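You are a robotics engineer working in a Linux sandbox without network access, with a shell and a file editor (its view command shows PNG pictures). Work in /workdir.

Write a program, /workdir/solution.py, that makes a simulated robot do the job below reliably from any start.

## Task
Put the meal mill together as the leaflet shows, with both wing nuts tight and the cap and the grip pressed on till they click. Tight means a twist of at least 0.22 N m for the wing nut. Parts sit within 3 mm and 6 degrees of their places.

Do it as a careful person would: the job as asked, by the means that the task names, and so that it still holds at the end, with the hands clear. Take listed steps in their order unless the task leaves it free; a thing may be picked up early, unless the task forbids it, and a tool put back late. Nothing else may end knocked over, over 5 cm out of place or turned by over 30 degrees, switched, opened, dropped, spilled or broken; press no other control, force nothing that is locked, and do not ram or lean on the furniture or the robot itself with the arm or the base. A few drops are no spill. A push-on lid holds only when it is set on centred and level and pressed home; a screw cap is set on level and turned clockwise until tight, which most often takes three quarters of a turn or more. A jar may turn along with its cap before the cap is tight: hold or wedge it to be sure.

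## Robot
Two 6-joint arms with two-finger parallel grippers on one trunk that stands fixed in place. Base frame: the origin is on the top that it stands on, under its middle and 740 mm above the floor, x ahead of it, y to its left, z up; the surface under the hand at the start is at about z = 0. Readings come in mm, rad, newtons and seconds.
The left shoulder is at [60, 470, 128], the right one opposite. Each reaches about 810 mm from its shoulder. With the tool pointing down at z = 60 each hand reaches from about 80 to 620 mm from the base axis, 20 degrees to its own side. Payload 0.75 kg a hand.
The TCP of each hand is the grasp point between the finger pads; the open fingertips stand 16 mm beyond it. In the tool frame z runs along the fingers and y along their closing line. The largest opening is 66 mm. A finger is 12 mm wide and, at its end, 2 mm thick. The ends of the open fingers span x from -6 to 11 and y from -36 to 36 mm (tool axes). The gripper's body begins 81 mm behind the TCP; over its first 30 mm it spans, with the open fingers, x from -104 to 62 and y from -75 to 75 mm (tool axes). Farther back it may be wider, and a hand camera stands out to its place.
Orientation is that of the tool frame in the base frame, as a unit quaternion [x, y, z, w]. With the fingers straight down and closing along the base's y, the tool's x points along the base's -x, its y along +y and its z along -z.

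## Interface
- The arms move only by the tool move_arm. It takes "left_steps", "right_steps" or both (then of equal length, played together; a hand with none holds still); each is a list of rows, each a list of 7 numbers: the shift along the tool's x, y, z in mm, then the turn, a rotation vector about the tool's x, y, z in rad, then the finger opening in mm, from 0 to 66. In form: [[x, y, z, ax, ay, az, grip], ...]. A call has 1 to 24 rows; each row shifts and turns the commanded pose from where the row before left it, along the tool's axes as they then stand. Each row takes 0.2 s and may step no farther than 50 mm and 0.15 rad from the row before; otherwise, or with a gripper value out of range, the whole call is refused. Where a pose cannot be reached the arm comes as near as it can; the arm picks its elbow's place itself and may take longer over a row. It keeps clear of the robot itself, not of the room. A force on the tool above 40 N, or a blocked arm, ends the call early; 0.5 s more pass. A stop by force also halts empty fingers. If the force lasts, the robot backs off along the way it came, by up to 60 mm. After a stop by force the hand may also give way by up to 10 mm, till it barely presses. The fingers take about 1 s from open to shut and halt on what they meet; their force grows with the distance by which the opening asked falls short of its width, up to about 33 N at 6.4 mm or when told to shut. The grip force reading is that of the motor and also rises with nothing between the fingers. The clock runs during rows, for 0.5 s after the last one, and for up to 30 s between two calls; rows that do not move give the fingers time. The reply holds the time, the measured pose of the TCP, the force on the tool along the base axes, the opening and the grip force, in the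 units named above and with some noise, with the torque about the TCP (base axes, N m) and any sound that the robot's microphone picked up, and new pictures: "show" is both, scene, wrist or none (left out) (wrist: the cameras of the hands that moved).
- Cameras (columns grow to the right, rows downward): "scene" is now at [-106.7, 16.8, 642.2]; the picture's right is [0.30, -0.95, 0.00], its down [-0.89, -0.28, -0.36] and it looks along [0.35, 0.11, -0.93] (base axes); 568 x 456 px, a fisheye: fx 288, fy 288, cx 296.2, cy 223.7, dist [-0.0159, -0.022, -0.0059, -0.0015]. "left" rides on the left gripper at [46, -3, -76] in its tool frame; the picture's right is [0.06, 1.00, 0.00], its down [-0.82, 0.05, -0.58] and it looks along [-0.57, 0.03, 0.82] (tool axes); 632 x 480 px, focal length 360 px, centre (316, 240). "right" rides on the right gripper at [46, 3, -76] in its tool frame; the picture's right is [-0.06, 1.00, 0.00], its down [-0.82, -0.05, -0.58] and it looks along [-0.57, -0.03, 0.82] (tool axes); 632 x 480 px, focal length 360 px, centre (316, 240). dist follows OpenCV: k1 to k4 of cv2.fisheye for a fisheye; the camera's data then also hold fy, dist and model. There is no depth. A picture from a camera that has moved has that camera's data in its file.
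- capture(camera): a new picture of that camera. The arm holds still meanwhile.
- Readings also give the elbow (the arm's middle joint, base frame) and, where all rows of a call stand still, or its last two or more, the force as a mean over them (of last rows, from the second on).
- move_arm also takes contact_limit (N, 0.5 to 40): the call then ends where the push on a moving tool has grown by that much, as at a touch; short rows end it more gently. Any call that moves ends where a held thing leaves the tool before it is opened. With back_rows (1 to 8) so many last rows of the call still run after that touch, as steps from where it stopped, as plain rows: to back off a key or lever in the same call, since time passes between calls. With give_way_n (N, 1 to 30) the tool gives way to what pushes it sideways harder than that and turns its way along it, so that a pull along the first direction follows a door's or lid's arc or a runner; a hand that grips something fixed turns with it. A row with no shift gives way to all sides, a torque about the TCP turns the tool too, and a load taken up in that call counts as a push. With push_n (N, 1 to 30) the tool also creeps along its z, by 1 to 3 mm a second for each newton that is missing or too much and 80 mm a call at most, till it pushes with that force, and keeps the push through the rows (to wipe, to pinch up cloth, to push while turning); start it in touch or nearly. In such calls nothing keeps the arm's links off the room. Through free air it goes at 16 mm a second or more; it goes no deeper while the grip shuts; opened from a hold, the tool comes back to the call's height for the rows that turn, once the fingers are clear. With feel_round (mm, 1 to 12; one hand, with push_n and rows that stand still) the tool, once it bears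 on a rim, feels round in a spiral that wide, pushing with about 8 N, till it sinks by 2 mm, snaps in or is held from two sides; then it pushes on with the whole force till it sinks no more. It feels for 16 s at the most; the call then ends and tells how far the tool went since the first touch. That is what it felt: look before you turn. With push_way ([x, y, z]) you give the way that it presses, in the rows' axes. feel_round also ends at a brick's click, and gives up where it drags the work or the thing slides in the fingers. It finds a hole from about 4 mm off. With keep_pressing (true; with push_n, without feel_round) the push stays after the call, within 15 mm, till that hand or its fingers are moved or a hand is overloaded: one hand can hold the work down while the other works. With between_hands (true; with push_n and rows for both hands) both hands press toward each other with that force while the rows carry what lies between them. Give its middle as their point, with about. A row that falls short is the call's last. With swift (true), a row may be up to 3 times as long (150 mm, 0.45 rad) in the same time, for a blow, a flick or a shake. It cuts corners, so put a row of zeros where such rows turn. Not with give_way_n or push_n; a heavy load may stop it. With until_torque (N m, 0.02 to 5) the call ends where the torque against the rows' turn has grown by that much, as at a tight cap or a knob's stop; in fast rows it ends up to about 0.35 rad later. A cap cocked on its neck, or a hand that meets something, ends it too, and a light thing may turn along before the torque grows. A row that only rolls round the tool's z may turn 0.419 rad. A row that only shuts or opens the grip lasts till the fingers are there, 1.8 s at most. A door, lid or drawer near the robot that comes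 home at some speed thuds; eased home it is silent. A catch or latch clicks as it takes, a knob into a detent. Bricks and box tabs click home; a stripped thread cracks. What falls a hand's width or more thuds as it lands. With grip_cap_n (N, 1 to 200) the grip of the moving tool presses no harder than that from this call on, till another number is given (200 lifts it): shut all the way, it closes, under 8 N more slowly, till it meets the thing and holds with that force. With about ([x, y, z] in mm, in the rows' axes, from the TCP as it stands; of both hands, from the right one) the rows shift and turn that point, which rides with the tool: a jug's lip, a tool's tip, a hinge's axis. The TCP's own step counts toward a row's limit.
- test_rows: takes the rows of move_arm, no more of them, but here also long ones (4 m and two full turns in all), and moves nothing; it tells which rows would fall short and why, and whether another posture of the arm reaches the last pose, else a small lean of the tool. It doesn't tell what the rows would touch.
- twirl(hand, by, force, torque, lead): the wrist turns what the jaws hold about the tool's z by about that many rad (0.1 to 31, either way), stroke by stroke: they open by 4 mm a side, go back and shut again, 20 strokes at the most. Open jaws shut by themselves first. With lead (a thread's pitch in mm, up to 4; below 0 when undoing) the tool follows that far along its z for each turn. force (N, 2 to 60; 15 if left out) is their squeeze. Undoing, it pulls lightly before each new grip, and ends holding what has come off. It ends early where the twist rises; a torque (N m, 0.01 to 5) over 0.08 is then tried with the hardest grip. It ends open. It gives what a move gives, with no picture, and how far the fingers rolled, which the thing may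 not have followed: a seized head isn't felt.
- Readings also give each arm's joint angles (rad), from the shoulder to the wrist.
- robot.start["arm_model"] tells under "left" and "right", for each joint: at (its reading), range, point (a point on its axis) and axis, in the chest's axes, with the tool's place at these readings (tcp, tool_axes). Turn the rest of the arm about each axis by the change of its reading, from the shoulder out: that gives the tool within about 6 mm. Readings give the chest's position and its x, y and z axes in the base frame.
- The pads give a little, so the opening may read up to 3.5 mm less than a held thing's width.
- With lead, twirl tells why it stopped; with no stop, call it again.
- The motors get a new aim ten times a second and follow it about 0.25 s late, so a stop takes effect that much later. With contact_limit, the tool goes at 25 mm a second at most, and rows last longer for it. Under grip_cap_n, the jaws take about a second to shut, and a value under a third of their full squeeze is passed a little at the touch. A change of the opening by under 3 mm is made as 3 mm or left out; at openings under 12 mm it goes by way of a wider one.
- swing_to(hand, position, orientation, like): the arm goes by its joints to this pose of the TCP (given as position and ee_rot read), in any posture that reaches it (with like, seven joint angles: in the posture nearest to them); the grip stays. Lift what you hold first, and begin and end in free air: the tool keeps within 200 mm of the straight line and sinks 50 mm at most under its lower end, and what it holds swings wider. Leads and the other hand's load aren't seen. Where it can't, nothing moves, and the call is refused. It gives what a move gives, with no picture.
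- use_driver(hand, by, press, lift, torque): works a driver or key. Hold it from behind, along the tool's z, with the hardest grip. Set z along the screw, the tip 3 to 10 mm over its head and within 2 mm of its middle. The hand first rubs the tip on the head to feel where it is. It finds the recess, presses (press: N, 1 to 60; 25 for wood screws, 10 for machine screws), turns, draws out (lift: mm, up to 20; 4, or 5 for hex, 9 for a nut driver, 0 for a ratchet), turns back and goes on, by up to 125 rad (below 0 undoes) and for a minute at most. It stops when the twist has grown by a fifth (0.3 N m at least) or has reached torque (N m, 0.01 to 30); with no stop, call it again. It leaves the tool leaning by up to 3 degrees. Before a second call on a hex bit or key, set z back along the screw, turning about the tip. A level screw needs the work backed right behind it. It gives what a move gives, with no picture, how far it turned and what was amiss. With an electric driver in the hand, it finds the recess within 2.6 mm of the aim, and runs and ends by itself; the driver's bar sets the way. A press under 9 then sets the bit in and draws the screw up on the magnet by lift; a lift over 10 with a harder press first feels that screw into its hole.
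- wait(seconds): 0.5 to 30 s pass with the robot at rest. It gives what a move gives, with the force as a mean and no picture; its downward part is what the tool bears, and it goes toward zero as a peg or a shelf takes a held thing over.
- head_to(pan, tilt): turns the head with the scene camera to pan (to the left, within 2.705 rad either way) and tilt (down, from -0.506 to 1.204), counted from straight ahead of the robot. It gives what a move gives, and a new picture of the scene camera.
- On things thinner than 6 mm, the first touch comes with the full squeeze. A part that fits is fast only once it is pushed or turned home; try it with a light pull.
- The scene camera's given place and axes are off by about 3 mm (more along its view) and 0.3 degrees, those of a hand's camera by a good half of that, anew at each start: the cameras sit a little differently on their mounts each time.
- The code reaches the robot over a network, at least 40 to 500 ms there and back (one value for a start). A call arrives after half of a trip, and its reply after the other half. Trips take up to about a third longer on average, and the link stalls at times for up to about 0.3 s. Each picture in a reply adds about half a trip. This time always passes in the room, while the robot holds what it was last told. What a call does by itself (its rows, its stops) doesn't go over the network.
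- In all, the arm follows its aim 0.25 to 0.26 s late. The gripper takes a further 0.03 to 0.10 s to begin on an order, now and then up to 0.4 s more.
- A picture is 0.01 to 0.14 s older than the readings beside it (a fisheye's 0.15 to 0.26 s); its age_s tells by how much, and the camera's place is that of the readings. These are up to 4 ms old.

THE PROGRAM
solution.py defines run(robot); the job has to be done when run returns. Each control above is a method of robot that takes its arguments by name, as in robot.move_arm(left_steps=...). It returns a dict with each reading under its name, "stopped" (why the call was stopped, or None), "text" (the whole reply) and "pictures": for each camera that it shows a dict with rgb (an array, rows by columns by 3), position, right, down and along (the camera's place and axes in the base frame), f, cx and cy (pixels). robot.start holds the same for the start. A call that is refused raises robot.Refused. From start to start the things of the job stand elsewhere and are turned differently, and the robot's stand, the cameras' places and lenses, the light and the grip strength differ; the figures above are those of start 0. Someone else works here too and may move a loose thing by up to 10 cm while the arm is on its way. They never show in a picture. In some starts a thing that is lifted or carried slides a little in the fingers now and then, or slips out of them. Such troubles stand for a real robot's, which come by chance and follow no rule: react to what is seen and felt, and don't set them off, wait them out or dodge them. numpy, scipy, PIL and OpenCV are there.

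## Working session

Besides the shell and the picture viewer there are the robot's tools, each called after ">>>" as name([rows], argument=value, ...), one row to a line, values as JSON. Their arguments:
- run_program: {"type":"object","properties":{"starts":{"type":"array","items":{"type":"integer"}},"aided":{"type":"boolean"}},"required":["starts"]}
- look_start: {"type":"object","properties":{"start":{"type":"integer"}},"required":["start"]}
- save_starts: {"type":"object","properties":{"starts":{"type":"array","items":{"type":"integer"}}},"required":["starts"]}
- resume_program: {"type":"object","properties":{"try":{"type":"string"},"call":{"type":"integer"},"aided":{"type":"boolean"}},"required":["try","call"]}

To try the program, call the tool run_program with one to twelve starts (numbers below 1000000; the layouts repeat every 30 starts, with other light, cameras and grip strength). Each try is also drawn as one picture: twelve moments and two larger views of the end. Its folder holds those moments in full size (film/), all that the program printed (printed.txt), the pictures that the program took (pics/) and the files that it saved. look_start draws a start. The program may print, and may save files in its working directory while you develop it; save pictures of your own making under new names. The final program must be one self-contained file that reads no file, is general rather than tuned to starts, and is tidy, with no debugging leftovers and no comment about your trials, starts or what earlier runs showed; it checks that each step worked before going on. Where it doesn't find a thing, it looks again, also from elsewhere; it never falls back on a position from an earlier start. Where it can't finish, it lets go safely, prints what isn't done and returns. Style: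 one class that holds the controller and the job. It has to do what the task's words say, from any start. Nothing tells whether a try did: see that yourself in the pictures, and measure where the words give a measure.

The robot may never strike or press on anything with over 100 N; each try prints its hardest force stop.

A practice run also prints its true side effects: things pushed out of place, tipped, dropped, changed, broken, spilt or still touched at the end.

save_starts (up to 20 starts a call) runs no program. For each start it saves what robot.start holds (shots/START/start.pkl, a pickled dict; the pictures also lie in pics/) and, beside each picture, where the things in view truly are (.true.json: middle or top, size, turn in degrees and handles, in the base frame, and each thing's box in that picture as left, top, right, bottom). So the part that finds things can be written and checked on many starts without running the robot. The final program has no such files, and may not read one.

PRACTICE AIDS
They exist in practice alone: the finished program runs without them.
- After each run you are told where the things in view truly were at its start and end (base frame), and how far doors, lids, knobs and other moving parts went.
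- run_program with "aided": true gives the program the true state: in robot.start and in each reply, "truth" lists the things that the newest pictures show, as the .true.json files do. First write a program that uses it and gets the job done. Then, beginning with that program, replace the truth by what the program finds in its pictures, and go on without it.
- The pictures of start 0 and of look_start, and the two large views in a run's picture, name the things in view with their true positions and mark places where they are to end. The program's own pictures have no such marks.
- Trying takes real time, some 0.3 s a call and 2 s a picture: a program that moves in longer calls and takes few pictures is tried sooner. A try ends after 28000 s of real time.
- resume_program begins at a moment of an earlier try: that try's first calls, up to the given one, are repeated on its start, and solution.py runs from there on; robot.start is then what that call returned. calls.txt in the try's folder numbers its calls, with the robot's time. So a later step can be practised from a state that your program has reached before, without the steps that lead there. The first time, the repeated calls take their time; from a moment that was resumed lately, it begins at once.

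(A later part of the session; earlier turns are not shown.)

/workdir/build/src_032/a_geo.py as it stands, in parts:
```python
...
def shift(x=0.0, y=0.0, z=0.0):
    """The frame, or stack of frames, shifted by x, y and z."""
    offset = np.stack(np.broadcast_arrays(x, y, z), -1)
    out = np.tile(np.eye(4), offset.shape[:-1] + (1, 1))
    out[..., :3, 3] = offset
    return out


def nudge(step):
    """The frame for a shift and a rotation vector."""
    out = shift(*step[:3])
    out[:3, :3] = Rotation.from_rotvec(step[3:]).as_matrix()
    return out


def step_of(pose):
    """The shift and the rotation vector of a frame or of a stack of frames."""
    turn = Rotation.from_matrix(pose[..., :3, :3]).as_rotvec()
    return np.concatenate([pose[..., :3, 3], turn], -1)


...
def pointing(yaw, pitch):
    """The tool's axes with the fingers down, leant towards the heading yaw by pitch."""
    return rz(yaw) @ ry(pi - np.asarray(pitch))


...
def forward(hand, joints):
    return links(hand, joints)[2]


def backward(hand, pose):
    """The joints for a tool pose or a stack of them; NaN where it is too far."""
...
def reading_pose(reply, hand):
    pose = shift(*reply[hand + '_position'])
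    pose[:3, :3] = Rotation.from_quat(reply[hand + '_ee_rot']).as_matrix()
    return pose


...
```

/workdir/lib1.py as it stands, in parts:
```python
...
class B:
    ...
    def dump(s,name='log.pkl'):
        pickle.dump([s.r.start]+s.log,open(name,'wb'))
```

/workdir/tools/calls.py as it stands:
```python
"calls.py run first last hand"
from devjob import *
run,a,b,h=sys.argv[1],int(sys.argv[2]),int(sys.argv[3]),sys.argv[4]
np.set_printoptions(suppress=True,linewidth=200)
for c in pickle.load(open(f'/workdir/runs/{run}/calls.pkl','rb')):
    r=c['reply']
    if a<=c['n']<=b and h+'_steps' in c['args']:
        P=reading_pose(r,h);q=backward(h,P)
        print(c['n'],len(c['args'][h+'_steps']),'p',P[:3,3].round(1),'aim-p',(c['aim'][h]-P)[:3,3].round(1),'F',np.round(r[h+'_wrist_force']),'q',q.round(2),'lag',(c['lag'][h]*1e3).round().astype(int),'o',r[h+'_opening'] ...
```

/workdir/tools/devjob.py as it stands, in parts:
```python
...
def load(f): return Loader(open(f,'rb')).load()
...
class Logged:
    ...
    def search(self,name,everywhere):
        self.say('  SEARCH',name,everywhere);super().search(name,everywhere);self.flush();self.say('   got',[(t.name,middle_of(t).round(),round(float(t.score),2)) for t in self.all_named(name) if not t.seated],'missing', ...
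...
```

```bash
cd /workdir; export OMP_NUM_THREADS=1 OPENBLAS_NUM_THREADS=1; python tools/calls.py 033_start22 1 760 left | awk 'NR%6==0' | cut -c1-200 | sed 's/F \[[^]]*\]//' | head -70; grep -c . runs/033_start22/log.txt; grep "move_arm\]\|swing" runs/033_start22/log.txt | cut -c1-150
```

```text
16 22 p [294.2 149.7 304.6] aim-p [-21.   58.1  -2. ]  q [0.77 0.31 0.95 0.4  2.07 1.19] lag [  2 -13 -11  -3   0   3] o 65.9 
27 24 p [351.3 370.1 347.8] aim-p [  63.4 -264.   -52.8]  q [ 0.38 -0.14  1.33 -0.08  1.89 -1.13] lag [  0 -18  -2  -3  -8  -1] o 65.9 
57 24 p [510.  316.5 313.3] aim-p [ 27.4 121.7   6.8]  q [ 0.42  0.13  1.2  -0.23  1.37 -1.87] lag [  2 -11 -18   1   2   1] o 65.9 
66 18 p [251.7 449.2 327.4] aim-p [-29.4 -97.6  -4.6]  q [ 0.1  -0.48  1.69  0.    1.94 -0.2 ] lag [ 0  0 -8  0 -3 -5] o 65.9 
109 2 p [225.8 -17.6  21.1] aim-p [-1.6 -2.3  6.5]  q [1.19 0.67 1.27 0.14 1.2  1.63] lag [  0 -19  -1   0  -4  -4] o 11.1 
117 7 p [177.1 172.6  32. ] aim-p [-1.9 -4.6  4.9]  q [ 1.28  0.09  2.17 -0.17  0.88 -1.8 ] lag [ -2 -12  -6   1   1  -4] o 11.1 
123 4 p [210.1 172.7  32.3] aim-p [-6.1 -5.4  5.3]  q [ 1.18  0.11  2.14 -0.16  0.87 -1.9 ] lag [ -4 -16  -4   2  -4  -1] o 11.1 
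129 4 p [265.3 173.4  31.5] aim-p [-4.2 -4.3  6. ]  q [ 1.03  0.18  2.04 -0.15  0.88 -2.06] lag [ -4 -16  -4   2  -4  -1] o 11.1 
143 6 p [177.5 335.  238.2] aim-p [-66.5  53.6  15.5]  q [ 0.86 -0.57  2.06 -0.01  1.7   0.6 ] lag [-1 -2 -5  1  1 -2] o 42.0 
151 23 p [345.4 176.  240.5] aim-p [-166.9  159.4  -55.4]  q [ 0.81  0.21  1.26 -0.02  1.72  1.97] lag [ -2  -4 -11  -2   1  -6] o 8.8 
162 2 p [343.1 177.9 211.6] aim-p [-3.2  1.6 15.8]  q [ 0.81  0.17  1.4  -0.01  1.58  1.99] lag [ -1 -27   1   2  -3  -2] o 8.8 
169 9 p [341.3 178.6 272.9] aim-p [ -0.5  -0.5 -77.6]  q [ 0.81  0.18  1.18 -0.01  1.78  1.99] lag [ -1 -27   1   2  -3  -2] o 18.9 
183 3 p [211.8  64.4  32.3] aim-p [ -6.4 -12.7  22.5]  q [ 1.45  0.92  1.05 -0.57  1.96  2.47] lag [  2 -37  16  -2  -8   9] o 65.9 
190 1 p [341.6 173.2 289.3] aim-p [-2.7  8.2 15.9]  q [ 0.99 -0.32  1.96 -0.58  0.74  0.73] lag [ -1 -24  -3   1  -6   0] o 39.3 
199 2 p [342.4 172.1 265.6] aim-p [-0.8  0.6  9.8]  q [ 0.98 -0.31  2.03 -0.61  0.65  0.75] lag [ -1 -22  -2  -2 -10  -8] o 39.3 
206 2 p [342.3 172.  232.4] aim-p [-0.4  0.2  8.6]  q [ 0.98 -0.29  2.13 -0.72  0.55  0.88] lag [ -1 -22  -2  -2 -10  -8] o 39.3 
213 5 p [341.8 170.8 171.8] aim-p [ 0.1  0.1 15.4]  q [ 0.98 -0.21  2.27 -1.08  0.4   1.28] lag [ -1 -22  -2  -2 -10  -8] o 39.3 
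219 4 p [343.9 171.1 134.5] aim-p [-1.9 -1.4 11.7]  q [ 0.98 -0.13  2.34 -1.46  0.35  1.69] lag [ -1 -22  -2  -2 -10  -8] o 39.3 
230 9 p [256.2  65.8  94.7] aim-p [13.7 22.2 65.5]  q [ 1.13  0.38  1.5  -0.04  1.28  0.86] lag [  5 -12  -3 -18   1  16] o 65.9 
239 3 p [313.6  49.4  37.5] aim-p [-7.3 -0.4 24. ]  q [ 1.23  0.44  1.73 -0.73  0.82  1.49] lag [  1 -16  -6  -7   0   4] o 44.9 
246 3 p [344.4 174.4 286.4] aim-p [-2.1  4.6 26. ]  q [ 1.07  0.06  1.41 -0.57  1.55  1.31] lag [  2 -24   4  -9  -7   8] o 21.6 
254 4 p [345.1 173.1 250.9] aim-p [-1.5  3.3 20.1]  q [ 1.06  0.05  1.54 -0.56  1.43  1.33] lag [  1 -21  -4  -6  -1  -1] o 21.6 
261 5 p [345.1 172.8 205.6] aim-p [ 0.   0.8 15.7]  q [ 1.06  0.06  1.67 -0.57  1.31  1.41] lag [  1 -21  -4  -6  -1  -1] o 21.6 
267 3 p [345.4 172.2 164.4] aim-p [0.1 0.4 9.3]  q [ 1.07  0.09  1.78 -0.6   1.2   1.49] lag [  1 -21  -4  -6  -1  -1] o 21.6 
277 4 p [246.9 450.7 332.9] aim-p [11.  -9.5  0.2]  q [ 0.11 -0.51  1.69 -0.    1.94 -0.19] lag [  2 -19  -8  -8   1   1] o 31.7 
290 8 p [ 200.8 -179.3   26.1] aim-p [-0.7 -3.9 11.8]  q [ 1.15  1.02  0.86  0.99  0.99 -1.54] lag [  2 -30  11  -2 -13  -8] o 65.7 
298 24 p [341.2 168.9 188.3] aim-p [ -0.7   5.6 128.7]  q [ 1.22  0.2   1.73 -0.94  1.45  1.91] lag [  1 -21 -10 -13   2  -1] o 56.7 
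306 2 p [342.4 167.9 118.2] aim-p [-1.  -1.4  6.1]  q [ 1.22  0.34  1.79 -0.96  1.39  2.11] lag [  7 -16  -7 -17  12   5] o 65.9 
315 3 p [530.  198.6  81.7] aim-p [-6.8  4.9 37.2]  q [0.5  0.45 1.48 0.09 0.82 1.32] lag [  3 -31   1  -8  -7   7] o 34.0 
323 1 p [301.2 199.1 325.4] aim-p [-1.8  1.7 11.2]  q [ 0.96 -0.2   1.53 -0.22  1.44  2.01] lag [  7 -17 -13  -9   4   6] o 1.7 
335 2 p [302.6 200.8 197.9] aim-p [-2.  -2.4 10.6]  q [ 0.93 -0.23  1.98 -0.2   1.    1.97] lag [ 11 -19  -6 -11   0  11] o 1.7 
342 2 p [302.3 199.3 157.1] aim-p [-1.7 -1.4  6.5]  q [ 0.93 -0.2   2.1  -0.22  0.84  1.99] lag [ 11 -19  -6 -11   0  11] o 1.7 
354 6 p [484.7 564.3  98.7] aim-p [  0.2 -75.1  51.4]  q [-0.25  0.15  1.86  0.09  0.82  2.81] lag [ 14 -11 -14 -14   4  14] o 65.9 
363 2 p [455.2 567.1  19.7] aim-p [-0.  -1.6  5.5]  q [-0.23  0.36  1.8  -0.02  1.    0.54] lag [  0 -26   0  -3   2   0] o 16.8 
376 7 p [344.3 246.5 233.8] aim-p [-6.2 -1.4  8.8]  q [ 0.68  0.03  1.52 -0.02  1.62  0.65] lag [ 10 -23   0  -5  -1   4] o 16.6 
383 2 p [344.9 247.  221. ] aim-p [-3.7 -1.5 11.1]  q [ 0.67  0.02  1.57 -0.02  1.57  0.65] lag [  9 -24   0  -3   0   8] o 16.6 
390 4 p [343.5 246.7 226.4] aim-p [ -2.8  -1.1 -36.7]  q [ 0.68  0.02  1.55 -0.02  1.59  0.66] lag [  9 -24   0  -3   0   8] o 26.7 
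405 12 p [312.3 422.5  77.4] aim-p [73.4 83.4 32.6]  q [ 0.2  -0.18  2.3  -0.02  1.05 -1.35] lag [ -1 -25  -1  -4   2   0] o 49.6 
413 24 p [407.9 181.9 272.3] aim-p [ -94.2  239.4 -208.6]  q [ 0.7   0.22  1.15 -0.01  1.6   0.21] lag [  2 -21   1  -6  -2   5] o 16.8 
425 2 p [344.9  98.8 230.4] aim-p [-7.1  2.8 18.9]  q [ 0.92  0.42  0.98 -0.01  1.76  0.89] lag [ 10 -39  17  -7 -14   9] o 16.8 
431 4 p [344.7  99.6 186.1] aim-p [-6.4  0.8 24.3]  q [ 0.92  0.39  1.17 -0.01  1.6   0.89] lag [ 10 -39  17  -7 -14   9] o 16.8 
468 18 p [104.  -88.1  66.1] aim-p [207.8 181.  211.2]  q [ 1.5   0.88  0.72 -0.02  1.59 -0.09] lag [  7 -18   0  -7   1   5] o 59.6 
476 24 p [282.7  63.8 280.2] aim-p [-186.3 -156.7 -206. ]  q [ 1.07  0.32  0.97 -0.01  1.73  1.41] lag [  9 -34 -16  -6   2   5] o 27.5 
483 2 p [341.2 173.6 261.9] aim-p [-7.4  2.8 21.2]  q [ 0.82  0.21  1.19 -0.02  1.78  2.36] lag [  9 -35   1  -3   0   5] o 27.5 
490 2 p [341.  173.8 225.8] aim-p [-6.1  1.4 12. ]  q [ 0.82  0.17  1.36 -0.02  1.62  2.36] lag [  9 -35   1  -3   0   5] o 27.5 
499 7 p [342.8 174.9 233.5] aim-p [-8.3  0.3 16.7]  q [ 0.82  0.19  1.31 -0.03  1.67  2.36] lag [  8 -36   3  -7  -2   5] o 27.5 
507 24 p [342.4 176.4 222.7] aim-p [-6.9  0.1 12.7]  q [ 0.82  0.18  1.36 -0.03  1.62  2.35] lag [ 10 -40   4  -8  -4   5] o 27.5 
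515 2 p [340.9 174.3 228.6] aim-p [-5.8  2.6 19.6]  q [ 0.83  0.18  1.34 -0.03  1.65  2.36] lag [  8 -38   2  -5  -1   5] o 27.5 
522 3 p [341.9 176.5 214.2] aim-p [-5.1 -0.2 15.7]  q [ 0.82  0.18  1.39 -0.04  1.6   2.36] lag [  8 -38   2  -5  -1   5] o 27.5 
533 19 p [167.7 285.5  88.8] aim-p [ 73.9 -25.   21. ]  q [ 1.07 -0.35  2.42 -0.03  1.09  1.05] lag [ 13 -25   2 -12   1  19] o 65.5 
541 2 p [225.3 285.2  27. ] aim-p [-3.2  0.7  1.9]  q [ 0.72  0.    2.32  0.17  0.99 -2.41] lag [  8 -23   5  -5  -2  11] o 21.4 
555 7 p [342.2 171.8 279.8] aim-p [-8.2  1.6 18.9]  q [ 0.75  0.12  1.26  0.13  1.66 -0.82] lag [  8 -30   3  -2  -2   5] o 21.4 
562 4 p [340.4 169.6 249. ] aim-p [-8.   1.9 22.1]  q [ 0.76  0.1   1.39  0.12  1.54 -0.82] lag [ 10 -32   5  -4  -4   6] o 21.4 
569 2 p [340.3 169.4 219.6] aim-p [-7.   1.5 15.4]  q [ 0.76  0.09  1.49  0.12  1.44 -0.83] lag [ 10 -32   5  -4  -4   6] o 21.4 
583 22 p [274.1 529.7  92.1] aim-p [19.2 88.6 31.7]  q [-0.24 -0.34  2.39 -0.04  1.09  0.79] lag [ -7 -25   2  -6   1  -6] o 65.9 
591 6 p [294.4 588.   48.2] aim-p [ -0.5   5.7 -30.1]  q [-1.01  0.03  2.43  0.86  1.1   0.76] lag [-15 -19  -2  -3  14  -5] o 37.0 
605 2 p [337.2 251.7 230.6] aim-p [-3.   1.3  8.6]  q [ 0.27 -0.2   1.98  0.81  1.26 -1.56] lag [  1 -29   1   1   2   4] o 37.0 
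619 19 p [346.9 246.6 248.3] aim-p [-13.6  33.8  17.5]  q [ 0.67  0.04  1.46 -0.01  1.68 -0.03] lag [ -2 -28   3   4  -1   1] o 65.9 
627 24 p [341.5 245.7 213.3] aim-p [-4.   0.5  6.4]  q [ 0.68  0.03  1.59 -0.01  1.56 -1.03] lag [  7 -30   7  -4   0   7] o 22.1 
634 2 p [342.1 245.6 213.3] aim-p [-3.2  1.1  9.1]  q [ 0.68  0.03  1.59 -0.01  1.56  1.05] lag [  7 -30   7  -4   0   7] o 21.8 
641 24 p [342.6 245.4 214.5] aim-p [-3.7  1.3  7.9]  q [ 0.68  0.03  1.59 -0.01  1.56  0.88] lag [  7 -30   7  -4   0   7] o 50.0 
647 3 p [343.  244.7 215.6] aim-p [-3.8  2.7  8.4]  q [ 0.68  0.03  1.58 -0.02  1.56 -2.41] lag [  7 -30   7  -4   0   7] o 21.8 
654 24 p [341.1 244.5 216.5] aim-p [-1.9  4.   8.1]  q [ 0.68  0.02  1.58 -0.01  1.57 -2.27] lag [  7 -30   7  -4   0   7] o 22.1 
661 2 p [342.2 245.7 216.8] aim-p [-2.5  4.   7.7]  q [ 0.68  0.02  1.58 -0.02  1.57  1.07] lag [  7 -30   7  -4   0   7] o 21.8 
668 24 p [342.6 246.  216.8] aim-p [-2.9  3.7  7.7]  q [ 0.68  0.02  1.58 -0.02  1.56  0.93] lag [  7 -30   7  -4   0   7] o 50.0 
674 3 p [342.9 245.9 216.8] aim-p [-3.   4.4  7.7]  q [ 0.68  0.02  1.58 -0.01  1.57 -2.4 ] lag [  7 -30   7  -4   0   7] o 21.8 
681 24 p [341.  245.3 216.7] aim-p [-1.4  5.5  7.6]  q [ 0.68  0.02  1.58 -0.01  1.57 -2.21] lag [  7 -30   7  -4   0   7] o 22.1 
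688 2 p [342.5 245.9 217. ] aim-p [-2.8  5.5  7.1]  q [ 0.68  0.02  1.58 -0.01  1.56  1.1 ] lag [  7 -30   7  -4   0   7] o 21.8 
695 24 p [342.8 246.1 216.8] aim-p [-3.1  5.3  7.3]  q [ 0.68  0.02  1.58 -0.01  1.56  0.84] lag [  7 -30   7  -4   0   7] o 50.0 
701 3 p [342.8 245.8 216.8] aim-p [-3.4  5.9  7.2]  q [ 0.68  0.02  1.58 -0.02  1.56 -2.4 ] lag [  7 -30   7  -4   0   7] o 21.8 
385
   [885 move_arm] stopped in row 6 (left hand): the held thing left the tool; the commanded pose is now the measured one 
```

```bash
cd /workdir; export OMP_NUM_THREADS=1 OPENBLAS_NUM_THREADS=1; cat > /tmp/drift.py <<'E'
import sys;sys.path[:0]=['/workdir/tools']
from devjob import *
np.set_printoptions(suppress=True,linewidth=200)
for run in sys.argv[1:]:
  C=pickle.load(open(f'/workdir/runs/{run}/calls.pkl','rb'))
  for h in SIDE:
    rest=backward(h, shift(250, -450 * SIDE[h], 330) @ pointing(0.3 * SIDE[h], 0))
    print(run,h);rows=0
    for i,c in enumerate(C[:-1]):
        if c['name']=='swing_to' and c['args']['hand']==h: print('   swing',c['n']);rows=0
        if h+'_steps' in c['args']:
            rows+=len(c['args'][h+'_steps'])
            P=reading_pose(c['reply'],h);q=backward(h,P)
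            if abs(q-rest).max()<0.06:
                A=C[i+1]['aim'][h];e=step_of(inv(P)@A)
                print('  ',c['n'],rows,(A-P)[:3,3].round(1),(P[:3,:3]@e[3:]*1000).round(),((backward(h,A)-q)*1000).round())
E
python /tmp/drift.py 033_start22 033_start16
```

```text
033_start22 left
   swing 3
   4 6 [-2.3  1.2  2. ] [-1. -9.  1.] [ -5. -10.   0.  -0.   1.  -4.]
   28 227 [-2.3  0.7  2.1] [-0. -8.  8.] [ -2. -10.  -1.  -1.   2.   6.]
   66 420 [1.6 0.7 5.1] [ -1. -18.   6.] [ -4.  -1. -18.  -0.   0.   2.]
   277 1210 [-3.1  1.2  2.6] [ 0. -9. -3.] [ -4. -12.  -1.  -1.   4.  -7.]
   439 1950 [-6.1  0.8  3.5] [  2. -15.  -0.] [  3. -23.   3.  -4.   6.   1.]
   440 1951 [-6.4  1.   3.2] [  2. -14.  -2.] [  3. -24.   5.  -4.   6.  -1.]
   swing 888
   960 460 [-2.9  1.5  1.8] [ -4. -10.  -3.] [ -9. -13.   3.   3.   0. -11.]
   961 462 [-2.8  1.2  1.9] [ -4. -10.  -3.] [ -8. -13.   2.   3.   1. -10.]
   982 618 [1.  1.6 4.8] [  1. -16.   4.] [ -5.  -1. -16.  -4.   2.  -2.]
033_start22 right
   swing 5
   6 5 [-2.4 -0.   3. ] [  2. -15.  11.] [  1. -13.  -2.  -0.  -0. -10.]
   49 188 [-2.7 -1.3  2.5] [  4. -11.   3.] [ -9. -12.  -1.   4.   2. -10.]
   78 319 [ 2.5 -0.2  4.8] [  3. -13. -10.] [ -4.   5. -21.   2.   2.   7.]
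   102 475 [ 0.1 -1.3  3.9] [ -0. -16. -15.] [ -5.  -5. -11.  -2.  -0.   9.]
   174 555 [-0.4 -1.   3.4] [  2. -10.   7.] [ -7.  -4. -10.   1.   3. -13.]
   228 614 [-0.5 -0.5  3.1] [-7. -6. -9.] [  6.  -1. -10.  -8.   6.  11.]
   283 707 [-0.2 -0.8  3.1] [ -6.  -8. -16.] [  3.  -1. -11.  -7.   5.  16.]
   351 767 [-0.7 -0.4  3.8] [ -4. -14.  -6.] [  4.  -6. -10.  -6.   2.   8.]
   352 769 [-0.9 -0.8  3.9] [ -6. -11.  -7.] [  4.  -4. -11.  -8.   5.   8.]
   395 840 [0.1 0.  3.5] [ 1. -4.  3.] [ -1.   2. -14.   1.   7.  -3.]
   466 1112 [ 2.2 -1.7  6.9] [  0. -27.  -7.] [ -8.  -2. -23.  -2.  -2.  -2.]
   579 1230 [ 1.7 -0.7  3.3] [ 1. -3.  2.] [ -6.   7. -16.   1.   6.  -8.]
   618 1345 [ 1.3 -0.6  3. ] [ 1. -4.  5.] [ -5.   5. -14.   1.   5. -10.]
   768 1401 [ 1.4 -0.2  3.1] [ 2. -9. -6.] [ -3.   2. -13.   1.   1.   4.]
   769 1402 [ 1.1 -0.4  3.3] [ -1. -11.  -6.] [ -1.   1. -12.  -2.   1.   4.]
   835 1478 [ 2.2 -1.3  2. ] [ -1. -14.  -9.] [-5.  1. -8. -3. -7.  2.]
   944 1565 [ 2.4 -2.6  2.1] [-3. -5. -7.] [-12.   6. -12.  -3.   1.  -6.]
   962 1567 [ 4.1 -0.7  3.4] [-0. -6.  5.] [ -5.  13. -21.  -1.   2. -11.]
033_start16 left
   swing 3
   4 21 [-1.2  1.4  2.4] [ -6. -12.   1.] [-11.  -9.  -2.   4.  -1.  -9.]
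   26 195 [-0.6  2.1  6. ] [ -2. -22.   0.] [-10.  -8. -16.  -0.   2. -10.]
   57 312 [0.7 1.3 5.3] [ -1. -17.  -2.] [ -6.  -2. -17.  -1.   3.  -8.]
   78 392 [-0.5  1.5  5.8] [ -3. -23.  14.] [ -8.  -9. -15.   0.   0.   6.]
   79 393 [-0.3  1.   5.5] [ -6. -20.  12.] [ -9.  -7. -15.   4.   1.   5.]
   116 583 [-1.8  0.9  3.9] [ -6. -22.   7.] [ -8. -15.  -4.   4.  -4.   0.]
   205 752 [-2.   0.6  2. ] [ -3. -15.   9.] [ -4. -13.   2.   2.  -4.   6.]
   257 790 [-1.1  0.5  2.5] [ -4. -10.  14.] [-5. -7. -4.  3.  1. 10.]
   319 854 [-1.7  1.2  2.2] [ -2. -14.  19.] [ -6. -12.   0.   0.  -3.  13.]
   320 855 [-1.8  1.2  2.2] [ -1. -15.  20.] [ -4. -12.   0.  -1.  -3.  15.]
   466 1341 [-1.5  0.8  2.4] [ -7. -14.  14.] [ -9. -10.  -2.   6.  -2.   7.]
   514 1594 [-1.5  0.3  2.7] [ -7. -20.  14.] [ -6. -13.  -1.   5.  -6.  10.]
   847 3413 [-10.6  -1.9   2.4] [ -6. -16.  22.] [ 11. -38.  18.   5.   4.  35.]
   swing 1036
   1037 24 [-2.7  2.2  2. ] [ -5. -11.  -2.] [-14. -13.   2.   4.   0. -14.]
   1038 26 [-2.5  1.5  1.6] [ -5. -10.   3.] [-11. -12.   3.   4.  -1.  -6.]
   1072 79 [-1.8  1.   3. ] [-2. -7.  8.] [-6. -6. -6.  1.  6.  2.]
   1117 165 [-1.8  0.8  3.6] [-2. -7. -1.] [-5. -6. -9.  2.  8. -5.]
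   1226 506 [-1.6  1.5  3.5] [-2. -3.  1.] [ -9.  -3. -11.   2.  10.  -7.]
   1227 507 [-1.1  1.8  3.6] [-4. -7.  3.] [-12.  -4. -11.   3.   7.  -8.]
   1245 543 [-1.5  2.4  3.5] [ 4. -7. 10.] [-7. -5. -9. -5.  8.  2.]
   1286 605 [-1.9  2.1  3.8] [ 1. -5.  8.] [ -9.  -5. -11.  -1.  11.  -2.]
033_start16 right
   swing 5
   6 22 [-1.7 -1.1  1.9] [  3. -14.   7.] [ -7. -12.   1.   2.  -4. -13.]
   46 192 [-2.1 -0.8  2.1] [ 4. -8. -5.] [-6. -9. -1.  3.  2. -0.]
   47 193 [-2.2 -1.1  2.3] [  5. -11.   1.] [ -9. -11.  -0.   4.  -0.  -8.]
   71 345 [ 1.4 -1.   5.4] [  0. -18.  -5.] [ -4.  -1. -19.  -2.   2.  -0.]
   swing 92
   93 24 [-3.  -2.2  2.3] [-1. -5. -1.] [ -8. -10.  -1.  -1.   6.  -8.]
   94 26 [-2.2 -1.2  2.3] [ -1. -10.   1.] [ -3. -10.  -1.  -2.   1.  -5.]
   170 350 [-1.4 -0.   1.7] [ -2.  -9. -12.] [ 4. -7. -1. -4. -0. 14.]
   351 1121 [-2.2 -2.   5.2] [  9. -28.  -5.] [-16. -18.  -7.   6.  -4.  -8.]
   396 1233 [-3.4 -2.6  0.2] [  6. -18. -19.] [-16. -22.  14.   5. -11.   5.]
   472 1469 [-1.2 -0.9  3.9] [  6. -31.   7.] [ -8. -18.  -2.   4. -12. -13.]
   572 1780 [-1.9 -1.9 -0.5] [  7. -19.   8.] [-15. -19.  15.   6. -15. -20.]
   629 1886 [-0.8 -2.1  5.2] [  6. -36.   8.] [-14. -19.  -6.   3. -12. -21.]
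   667 2014 [-1.5 -1.4 -0.1] [ 10. -18.   4.] [-15. -17.  12.   9. -14. -15.]
   swing 974
   975 23 [-2.7 -1.5  1.3] [ -3. -12.   4.] [ -3. -14.   4.  -4.  -2.  -8.]
   1168 641 [-4.  -1.9  1.3] [ -1. -10.   8.] [ -6. -17.   7.  -2.   1. -15.]
   1169 643 [-4.  -1.   1.6] [ -2. -10.   5.] [  1. -16.   5.  -4.   2.  -5.]
```

```bash
cd /workdir; export OMP_NUM_THREADS=1 OPENBLAS_NUM_THREADS=1; cat > /tmp/body.py <<'E'
import sys;sys.path[:0]=['/workdir/tools']
from devjob import *
import re
np.set_printoptions(suppress=True,linewidth=220)
bad=[];good=[]
for d in sorted(glob.glob('/workdir/runs/0[23]*')):
    try: C=pickle.load(open(d+'/calls.pkl','rb'))
    except Exception as e: continue
    txt=open(d+'/log.txt').read()
    notes={int(m[1]):m[2] for m in re.finditer(r'\[(\d+) move_arm\] (.*)',txt)}
    for i,c in enumerate(C):
        for h in SIDE:
            if h+'_steps' in c['args'] and 'aim' in c:
                t=notes.get(c['n'],'')
                A=c['aim'][h];P=[]
                for r in c['args'][h+'_steps']:
                    A=A@nudge(np.array(r[:6]));P.append(A)
                Q=backward(h,np.array(P));o=c['args'][h+'_steps'][0][6]
                m=re.search(r"\(row (\d+): the arm would meet the robot's body; short by ([\d.]+) mm and ([\d.]+)",t)
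                if m:
                    k=int(m[1])-1;bad.append((d[-11:],c['n'],h,Q[k],o,float(m[2]),float(m[3]),backward(h,reading_pose(c['reply'],h)),k==len(Q)-1))
                    good+= [(h,q,o) for q in Q[:max(0,k-1)]]
                elif not t: good+=[(h,q,o) for q in Q]
pickle.dump((bad,good),open('/tmp/body.pkl','wb'))
print(len(bad),len(good))
for b in bad:
    T=forward(b[2],b[3]);print(b[0],b[1],b[2],b[3].round(2),'o',round(b[4]),'short',b[5],b[6],'tcp',(T[:3,3]-SHOULDER[b[2]]*(1,1,0)).round())
G=np.array([g[1] for g in good]);G=G[~np.isnan(G).any(1)]
print(np.percentile(G[:,2],[90,99,99.9,100]))
E
python /tmp/body.py
```

```text
78 222845
/029_start0 1262 right [ 0.41 -0.31  2.78  0.52  0.72  1.27] o 0 short 3.0 0.0 tcp [117. 121.   8.]
/029_start0 1280 right [ 0.65 -0.3   2.7   0.12  0.73  1.73] o 50 short 3.0 0.0 tcp [128. 117.  12.]
/029_start0 1428 right [ 0.67 -0.3   2.73  0.13  0.75 -1.43] o 50 short 4.0 0.017 tcp [113. 111.   7.]
/029_start0 1429 right [ 0.67 -0.18  2.77  0.16  0.59 -1.47] o 50 short 22.0 0.017 tcp [112. 111. -20.]
/029_start0 1430 right [ 0.67 -0.16  2.77  0.16  0.56 -1.46] o 50 short 25.0 0.017 tcp [113. 112. -24.]
/029_start0 1431 right [ 0.67 -0.16  2.77  0.17  0.56 -1.47] o 50 short 26.0 0.017 tcp [113. 112. -24.]
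/029_start0 1453 right [ 0.4  -0.42  2.7   0.37  0.9  -1.8 ] o 50 short 4.0 0.0 tcp [125. 116.  40.]
/029_start0 1455 right [ 0.44 -0.35  2.73  0.42  0.79 -1.82] o 50 short 8.0 0.0 tcp [123. 122.  22.]
/029_start0 1456 right [ 0.46 -0.31  2.74  0.44  0.74 -1.83] o 50 short 5.0 0.0 tcp [122. 124.  13.]
/029_start0 1457 right [ 0.47 -0.29  2.74  0.45  0.72 -1.84] o 50 short 8.0 0.0 tcp [122. 126.  10.]
/029_start0 1458 right [ 0.47 -0.29  2.74  0.45  0.72 -1.84] o 50 short 9.0 0.0 tcp [122. 126.  10.]
/031_start0 258 right [-0.47 -0.08  2.61  0.69  1.09 -2.53] o 55 short 3.0 0.0 tcp [185.  33.  33.]
/031_start0 1620 left [ 1.99 -0.13  2.67 -0.86  1.04 -0.65] o 66 short 4.0 0.0 tcp [  57. -194.   39.]
/031_start0 1621 left [ 1.89 -0.03  2.7  -0.98  0.93 -0.57] o 66 short 3.0 0.0 tcp [  76. -195.   16.]
/031_start0 1623 left [ 1.91 -0.06  2.7  -0.93  0.96 -0.59] o 66 short 7.0 0.017 tcp [  72. -190.   21.]
031_start13 510 left [ 0.94 -0.02  2.51 -0.21  1.24  2.85] o 32 short 3.0 0.0 tcp [107. -80.  26.]
031_start19 191 right [-0.92  0.1   2.48  0.53  1.39 -2.84] o 51 short 5.0 0.0 tcp [154. -38.  46.]
031_start19 193 right [-0.88  0.12  2.54  0.58  1.31 -2.86] o 51 short 7.0 0.0 tcp [154. -21.  32.]
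031_start19 194 right [-0.84  0.14  2.58  0.63  1.24 -2.89] o 51 short 4.0 0.0 tcp [155.  -7.  21.]
031_start19 196 right [-0.82  0.17  2.6   0.64  1.25 -2.91] o 51 short 8.0 0.0 tcp [151.   4.  19.]
031_start19 203 right [-0.17 -0.38  2.51  0.24  1.34  0.3 ] o 66 short 3.0 0.052 tcp [140.  21.  84.]
031_start19 217 right [ 1.09 -0.04  2.49 -0.52  1.43  2.68] o 59 short 4.0 0.0 tcp [144.  63.  68.]
031_start19 230 right [ 0.91 -0.14  2.44 -0.39  1.48  2.39] o 66 short 3.0 0.035 tcp [140.  58.  83.]
031_start19 271 right [ 0.83  0.09  2.5  -0.53  1.33  2.75] o 59 short 5.0 0.0 tcp [158.  28.  38.]
031_start19 272 right [ 0.78  0.12  2.56 -0.59  1.24  2.78] o 59 short 3.0 0.0 tcp [156.   8.  22.]
031_start19 274 right [ 0.76  0.14  2.59 -0.61  1.21  2.81] o 59 short 8.0 0.0 tcp [153.  -3.  17.]
031_start19 281 right [ 0.17 -0.39  2.52 -0.16  1.36 -0.2 ] o 66 short 3.0 0.087 tcp [133. -10.  84.]
031_start19 294 right [ 0.68  0.22  2.46 -0.49  1.34  2.85] o 66 short 4.0 0.0 tcp [156.   7.  21.]
/033_start0 810 left [ 1.96 -0.1   2.67 -0.89  1.01 -0.62] o 66 short 5.0 0.0 tcp [  62. -195.   32.]
/033_start0 811 left [ 1.97 -0.11  2.67 -0.87  1.03 -0.63] o 66 short 7.0 0.0 tcp [  60. -194.   36.]
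/033_start0 813 left [ 1.91 -0.05  2.69 -0.92  0.97 -0.59] o 66 short 7.0 0.035 tcp [  72. -190.   21.]
033_start10 575 left [-0.23 -0.52  2.67 -0.01  0.97 -1.25] o 40 short 9.0 0.0 tcp [154.  37.  54.]
033_start10 577 left [-0.23 -0.52  2.68 -0.    0.96 -1.25] o 40 short 3.0 0.0 tcp [154.  37.  52.]
033_start10 578 left [-0.23 -0.46  2.72 -0.01  0.86 -1.25] o 40 short 3.0 0.0 tcp [153.  37.  33.]
033_start10 580 left [-0.23 -0.52  2.7  -0.01  0.99 -1.25] o 40 short 29.0 0.07 tcp [138.  33.  46.]
033_start10 586 left [-0.29 -0.47  2.51  0.06  1.42  0.01] o 66 short 3.0 0.087 tcp [122.  24.  99.]
033_start10 598 left [-0.59 -0.47  2.61  0.18  1.11  0.82] o 40 short 5.0 0.017 tcp [143.  57.  65.]
033_start10 600 left [-0.58 -0.44  2.63  0.19  1.07  0.82] o 40 short 3.0 0.0 tcp [144.  55.  56.]
033_start10 601 left [-0.56 -0.4   2.66  0.2   0.99  0.82] o 40 short 4.0 0.0 tcp [143.  50.  39.]
033_start10 603 left [-0.59 -0.47  2.63  0.2   1.16  0.8 ] o 40 short 40.0 0.052 tcp [133.  45.  64.]
033_start10 609 left [-0.24 -0.45  2.51  0.03  1.43 -0.03] o 66 short 6.0 0.087 tcp [118.  23.  96.]
033_start10 611 left [-0.27 -0.46  2.51  0.07  1.43  0.05] o 66 short 2.0 0.07 tcp [118.  19.  96.]
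033_start10 613 left [-0.27 -0.46  2.51  0.07  1.43  0.07] o 66 short 4.0 0.105 tcp [120.  18.  97.]
033_start10 626 left [-0.53 -0.47  2.62  0.21  1.08 -2.28] o 50 short 7.0 0.0 tcp [151.  47.  63.]
033_start10 628 left [-0.53 -0.44  2.64  0.21  1.03 -2.29] o 50 short 6.0 0.0 tcp [150.  46.  52.]
033_start10 629 left [-0.5  -0.37  2.7   0.23  0.9  -2.3 ] o 50 short 3.0 0.0 tcp [149.  41.  27.]
033_start10 631 left [-0.49 -0.4   2.69  0.24  0.99 -2.31] o 50 short 4.0 0.0 tcp [143.  31.  36.]
033_start10 637 left [-0.3  -0.46  2.51  0.1   1.43  0.05] o 66 short 4.0 0.105 tcp [123.  17.  98.]
033_start11 1180 left [-0.19  0.05  2.52  0.44  1.25  0.38] o 52 short 3.0 0.0 tcp [138. -56.  27.]
033_start11 1210 left [-0.23  0.13  2.49  0.46  1.35 -2.81] o 52 short 3.0 0.0 tcp [136. -57.  33.]
033_start11 1240 left [-0.22  0.09  2.5   0.46  1.31 -2.79] o 52 short 3.0 0.0 tcp [136. -57.  32.]
033_start11 1271 left [-0.2   0.08  2.53  0.47  1.29 -2.79] o 52 short 3.0 0.0 tcp [132. -61.  29.]
033_start11 1298 left [-0.24  0.18  2.47  0.47  1.38 -2.84] o 52 short 3.0 0.0 tcp [136. -59.  32.]
033_start11 1317 left [-0.05 -0.03  2.39  0.29  1.49 -2.08] o 66 short 2.0 0.07 tcp [142. -50.  71.]
033_start11 1319 left [ 0.29 -0.58  2.52 -0.05  1.19 -2.19] o 66 short 6.0 0.14 tcp [163. -38. 104.]
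033_start11 1320 left [ 0.41 -0.66  2.44 -0.07  1.28 -2.43] o 66 short 7.0 0.14 tcp [164. -57. 140.]
033_start11 1325 left [ 0.01 -0.34  1.96  0.15  1.78 -0.92] o 66 short 19.0 0.14 tcp [205. -32. 223.]
033_start11 1327 left [ 0.05 -0.14  2.15  0.11  1.4  -2.69] o 66 short 13.0 0.14 tcp [233. -33. 114.]
033_start11 1331 left [-0.07 -0.19  2.21  0.13  1.4  -2.58] o 66 short 16.0 0.14 tcp [219.  -8. 113.]
033_start19 206 right [-0.67  0.14  2.5   0.52  1.28 -2.86] o 51 short 4.0 0.0 tcp [160.  -4.  24.]
033_start19 250 right [ 0.96 -0.01  2.48 -0.49  1.38  2.23] o 66 short 1.0 0.14 tcp [151.  57.  56.]
033_start19 266 right [-0.87  0.    2.49  0.51  1.38 -2.65] o 59 short 2.0 0.087 tcp [155. -35.  55.]
033_start19 308 right [ 0.86  0.18  2.47 -0.53  1.35  2.81] o 66 short 7.0 0.0 tcp [158.  31.  30.]
033_start19 309 right [ 0.83  0.19  2.51 -0.57  1.3   2.82] o 66 short 4.0 0.0 tcp [157.  19.  21.]
033_start19 311 right [ 0.81  0.2   2.54 -0.59  1.27  2.83] o 66 short 7.0 0.0 tcp [156.   8.  19.]
033_start19 326 right [ 0.95  0.05  2.46 -0.48  1.42  2.25] o 66 short 1.0 0.105 tcp [150.  51.  55.]
033_start19 335 right [ 0.71 -0.09  2.38 -0.23  1.49  1.87] o 66 short 6.0 0.087 tcp [139.  58.  77.]
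033_start19 340 right [ 0.75 -0.06  2.36 -0.26  1.51  1.81] o 66 short 3.0 0.052 tcp [141.  63.  79.]
033_start21 195 right [-0.81 -0.32  2.45 -0.1   1.47 -0.  ] o 66 short 5.0 0.035 tcp [  75. -107.   94.]
033_start21 199 right [-0.79 -0.31  2.44 -0.08  1.46 -0.01] o 66 short 4.0 0.035 tcp [  81. -106.   93.]
033_start21 201 right [-0.86 -0.3   2.45 -0.05  1.47  0.07] o 66 short 4.0 0.122 tcp [  76. -103.   91.]
033_start21 202 right [-0.97 -0.32  2.46  0.03  1.46  0.22] o 66 short 4.0 0.122 tcp [  78. -101.   92.]
033_start21 224 right [ 0.01 -0.55  1.82  0.01  1.91 -0.16] o 66 short 36.0 0.14 tcp [174.   4. 306.]
033_start21 226 right [-0.53 -0.25  2.26 -0.13  1.38  1.76] o 66 short 8.0 0.14 tcp [ 164. -127.  114.]
033_start21 239 right [ 0.03  0.02  2.46 -0.5   1.43  2.83] o 66 short 8.0 0.0 tcp [133. -91.  62.]
033_start21 425 right [ 2.4   0.02  2.51 -0.61  1.43  2.81] o 66 short 6.0 0.0 tcp [-12. 164.  65.]
033_start21 446 right [ 2.07  0.16  2.52 -0.62  1.32  2.89] o 66 short 4.0 0.0 tcp [ 41. 160.  31.]
033_start21 448 right [ 2.05  0.16  2.56 -0.63  1.28  2.9 ] o 66 short 3.0 0.017 tcp [ 48. 151.  25.]
[2.08 2.53 2.77 3.2 ]
```

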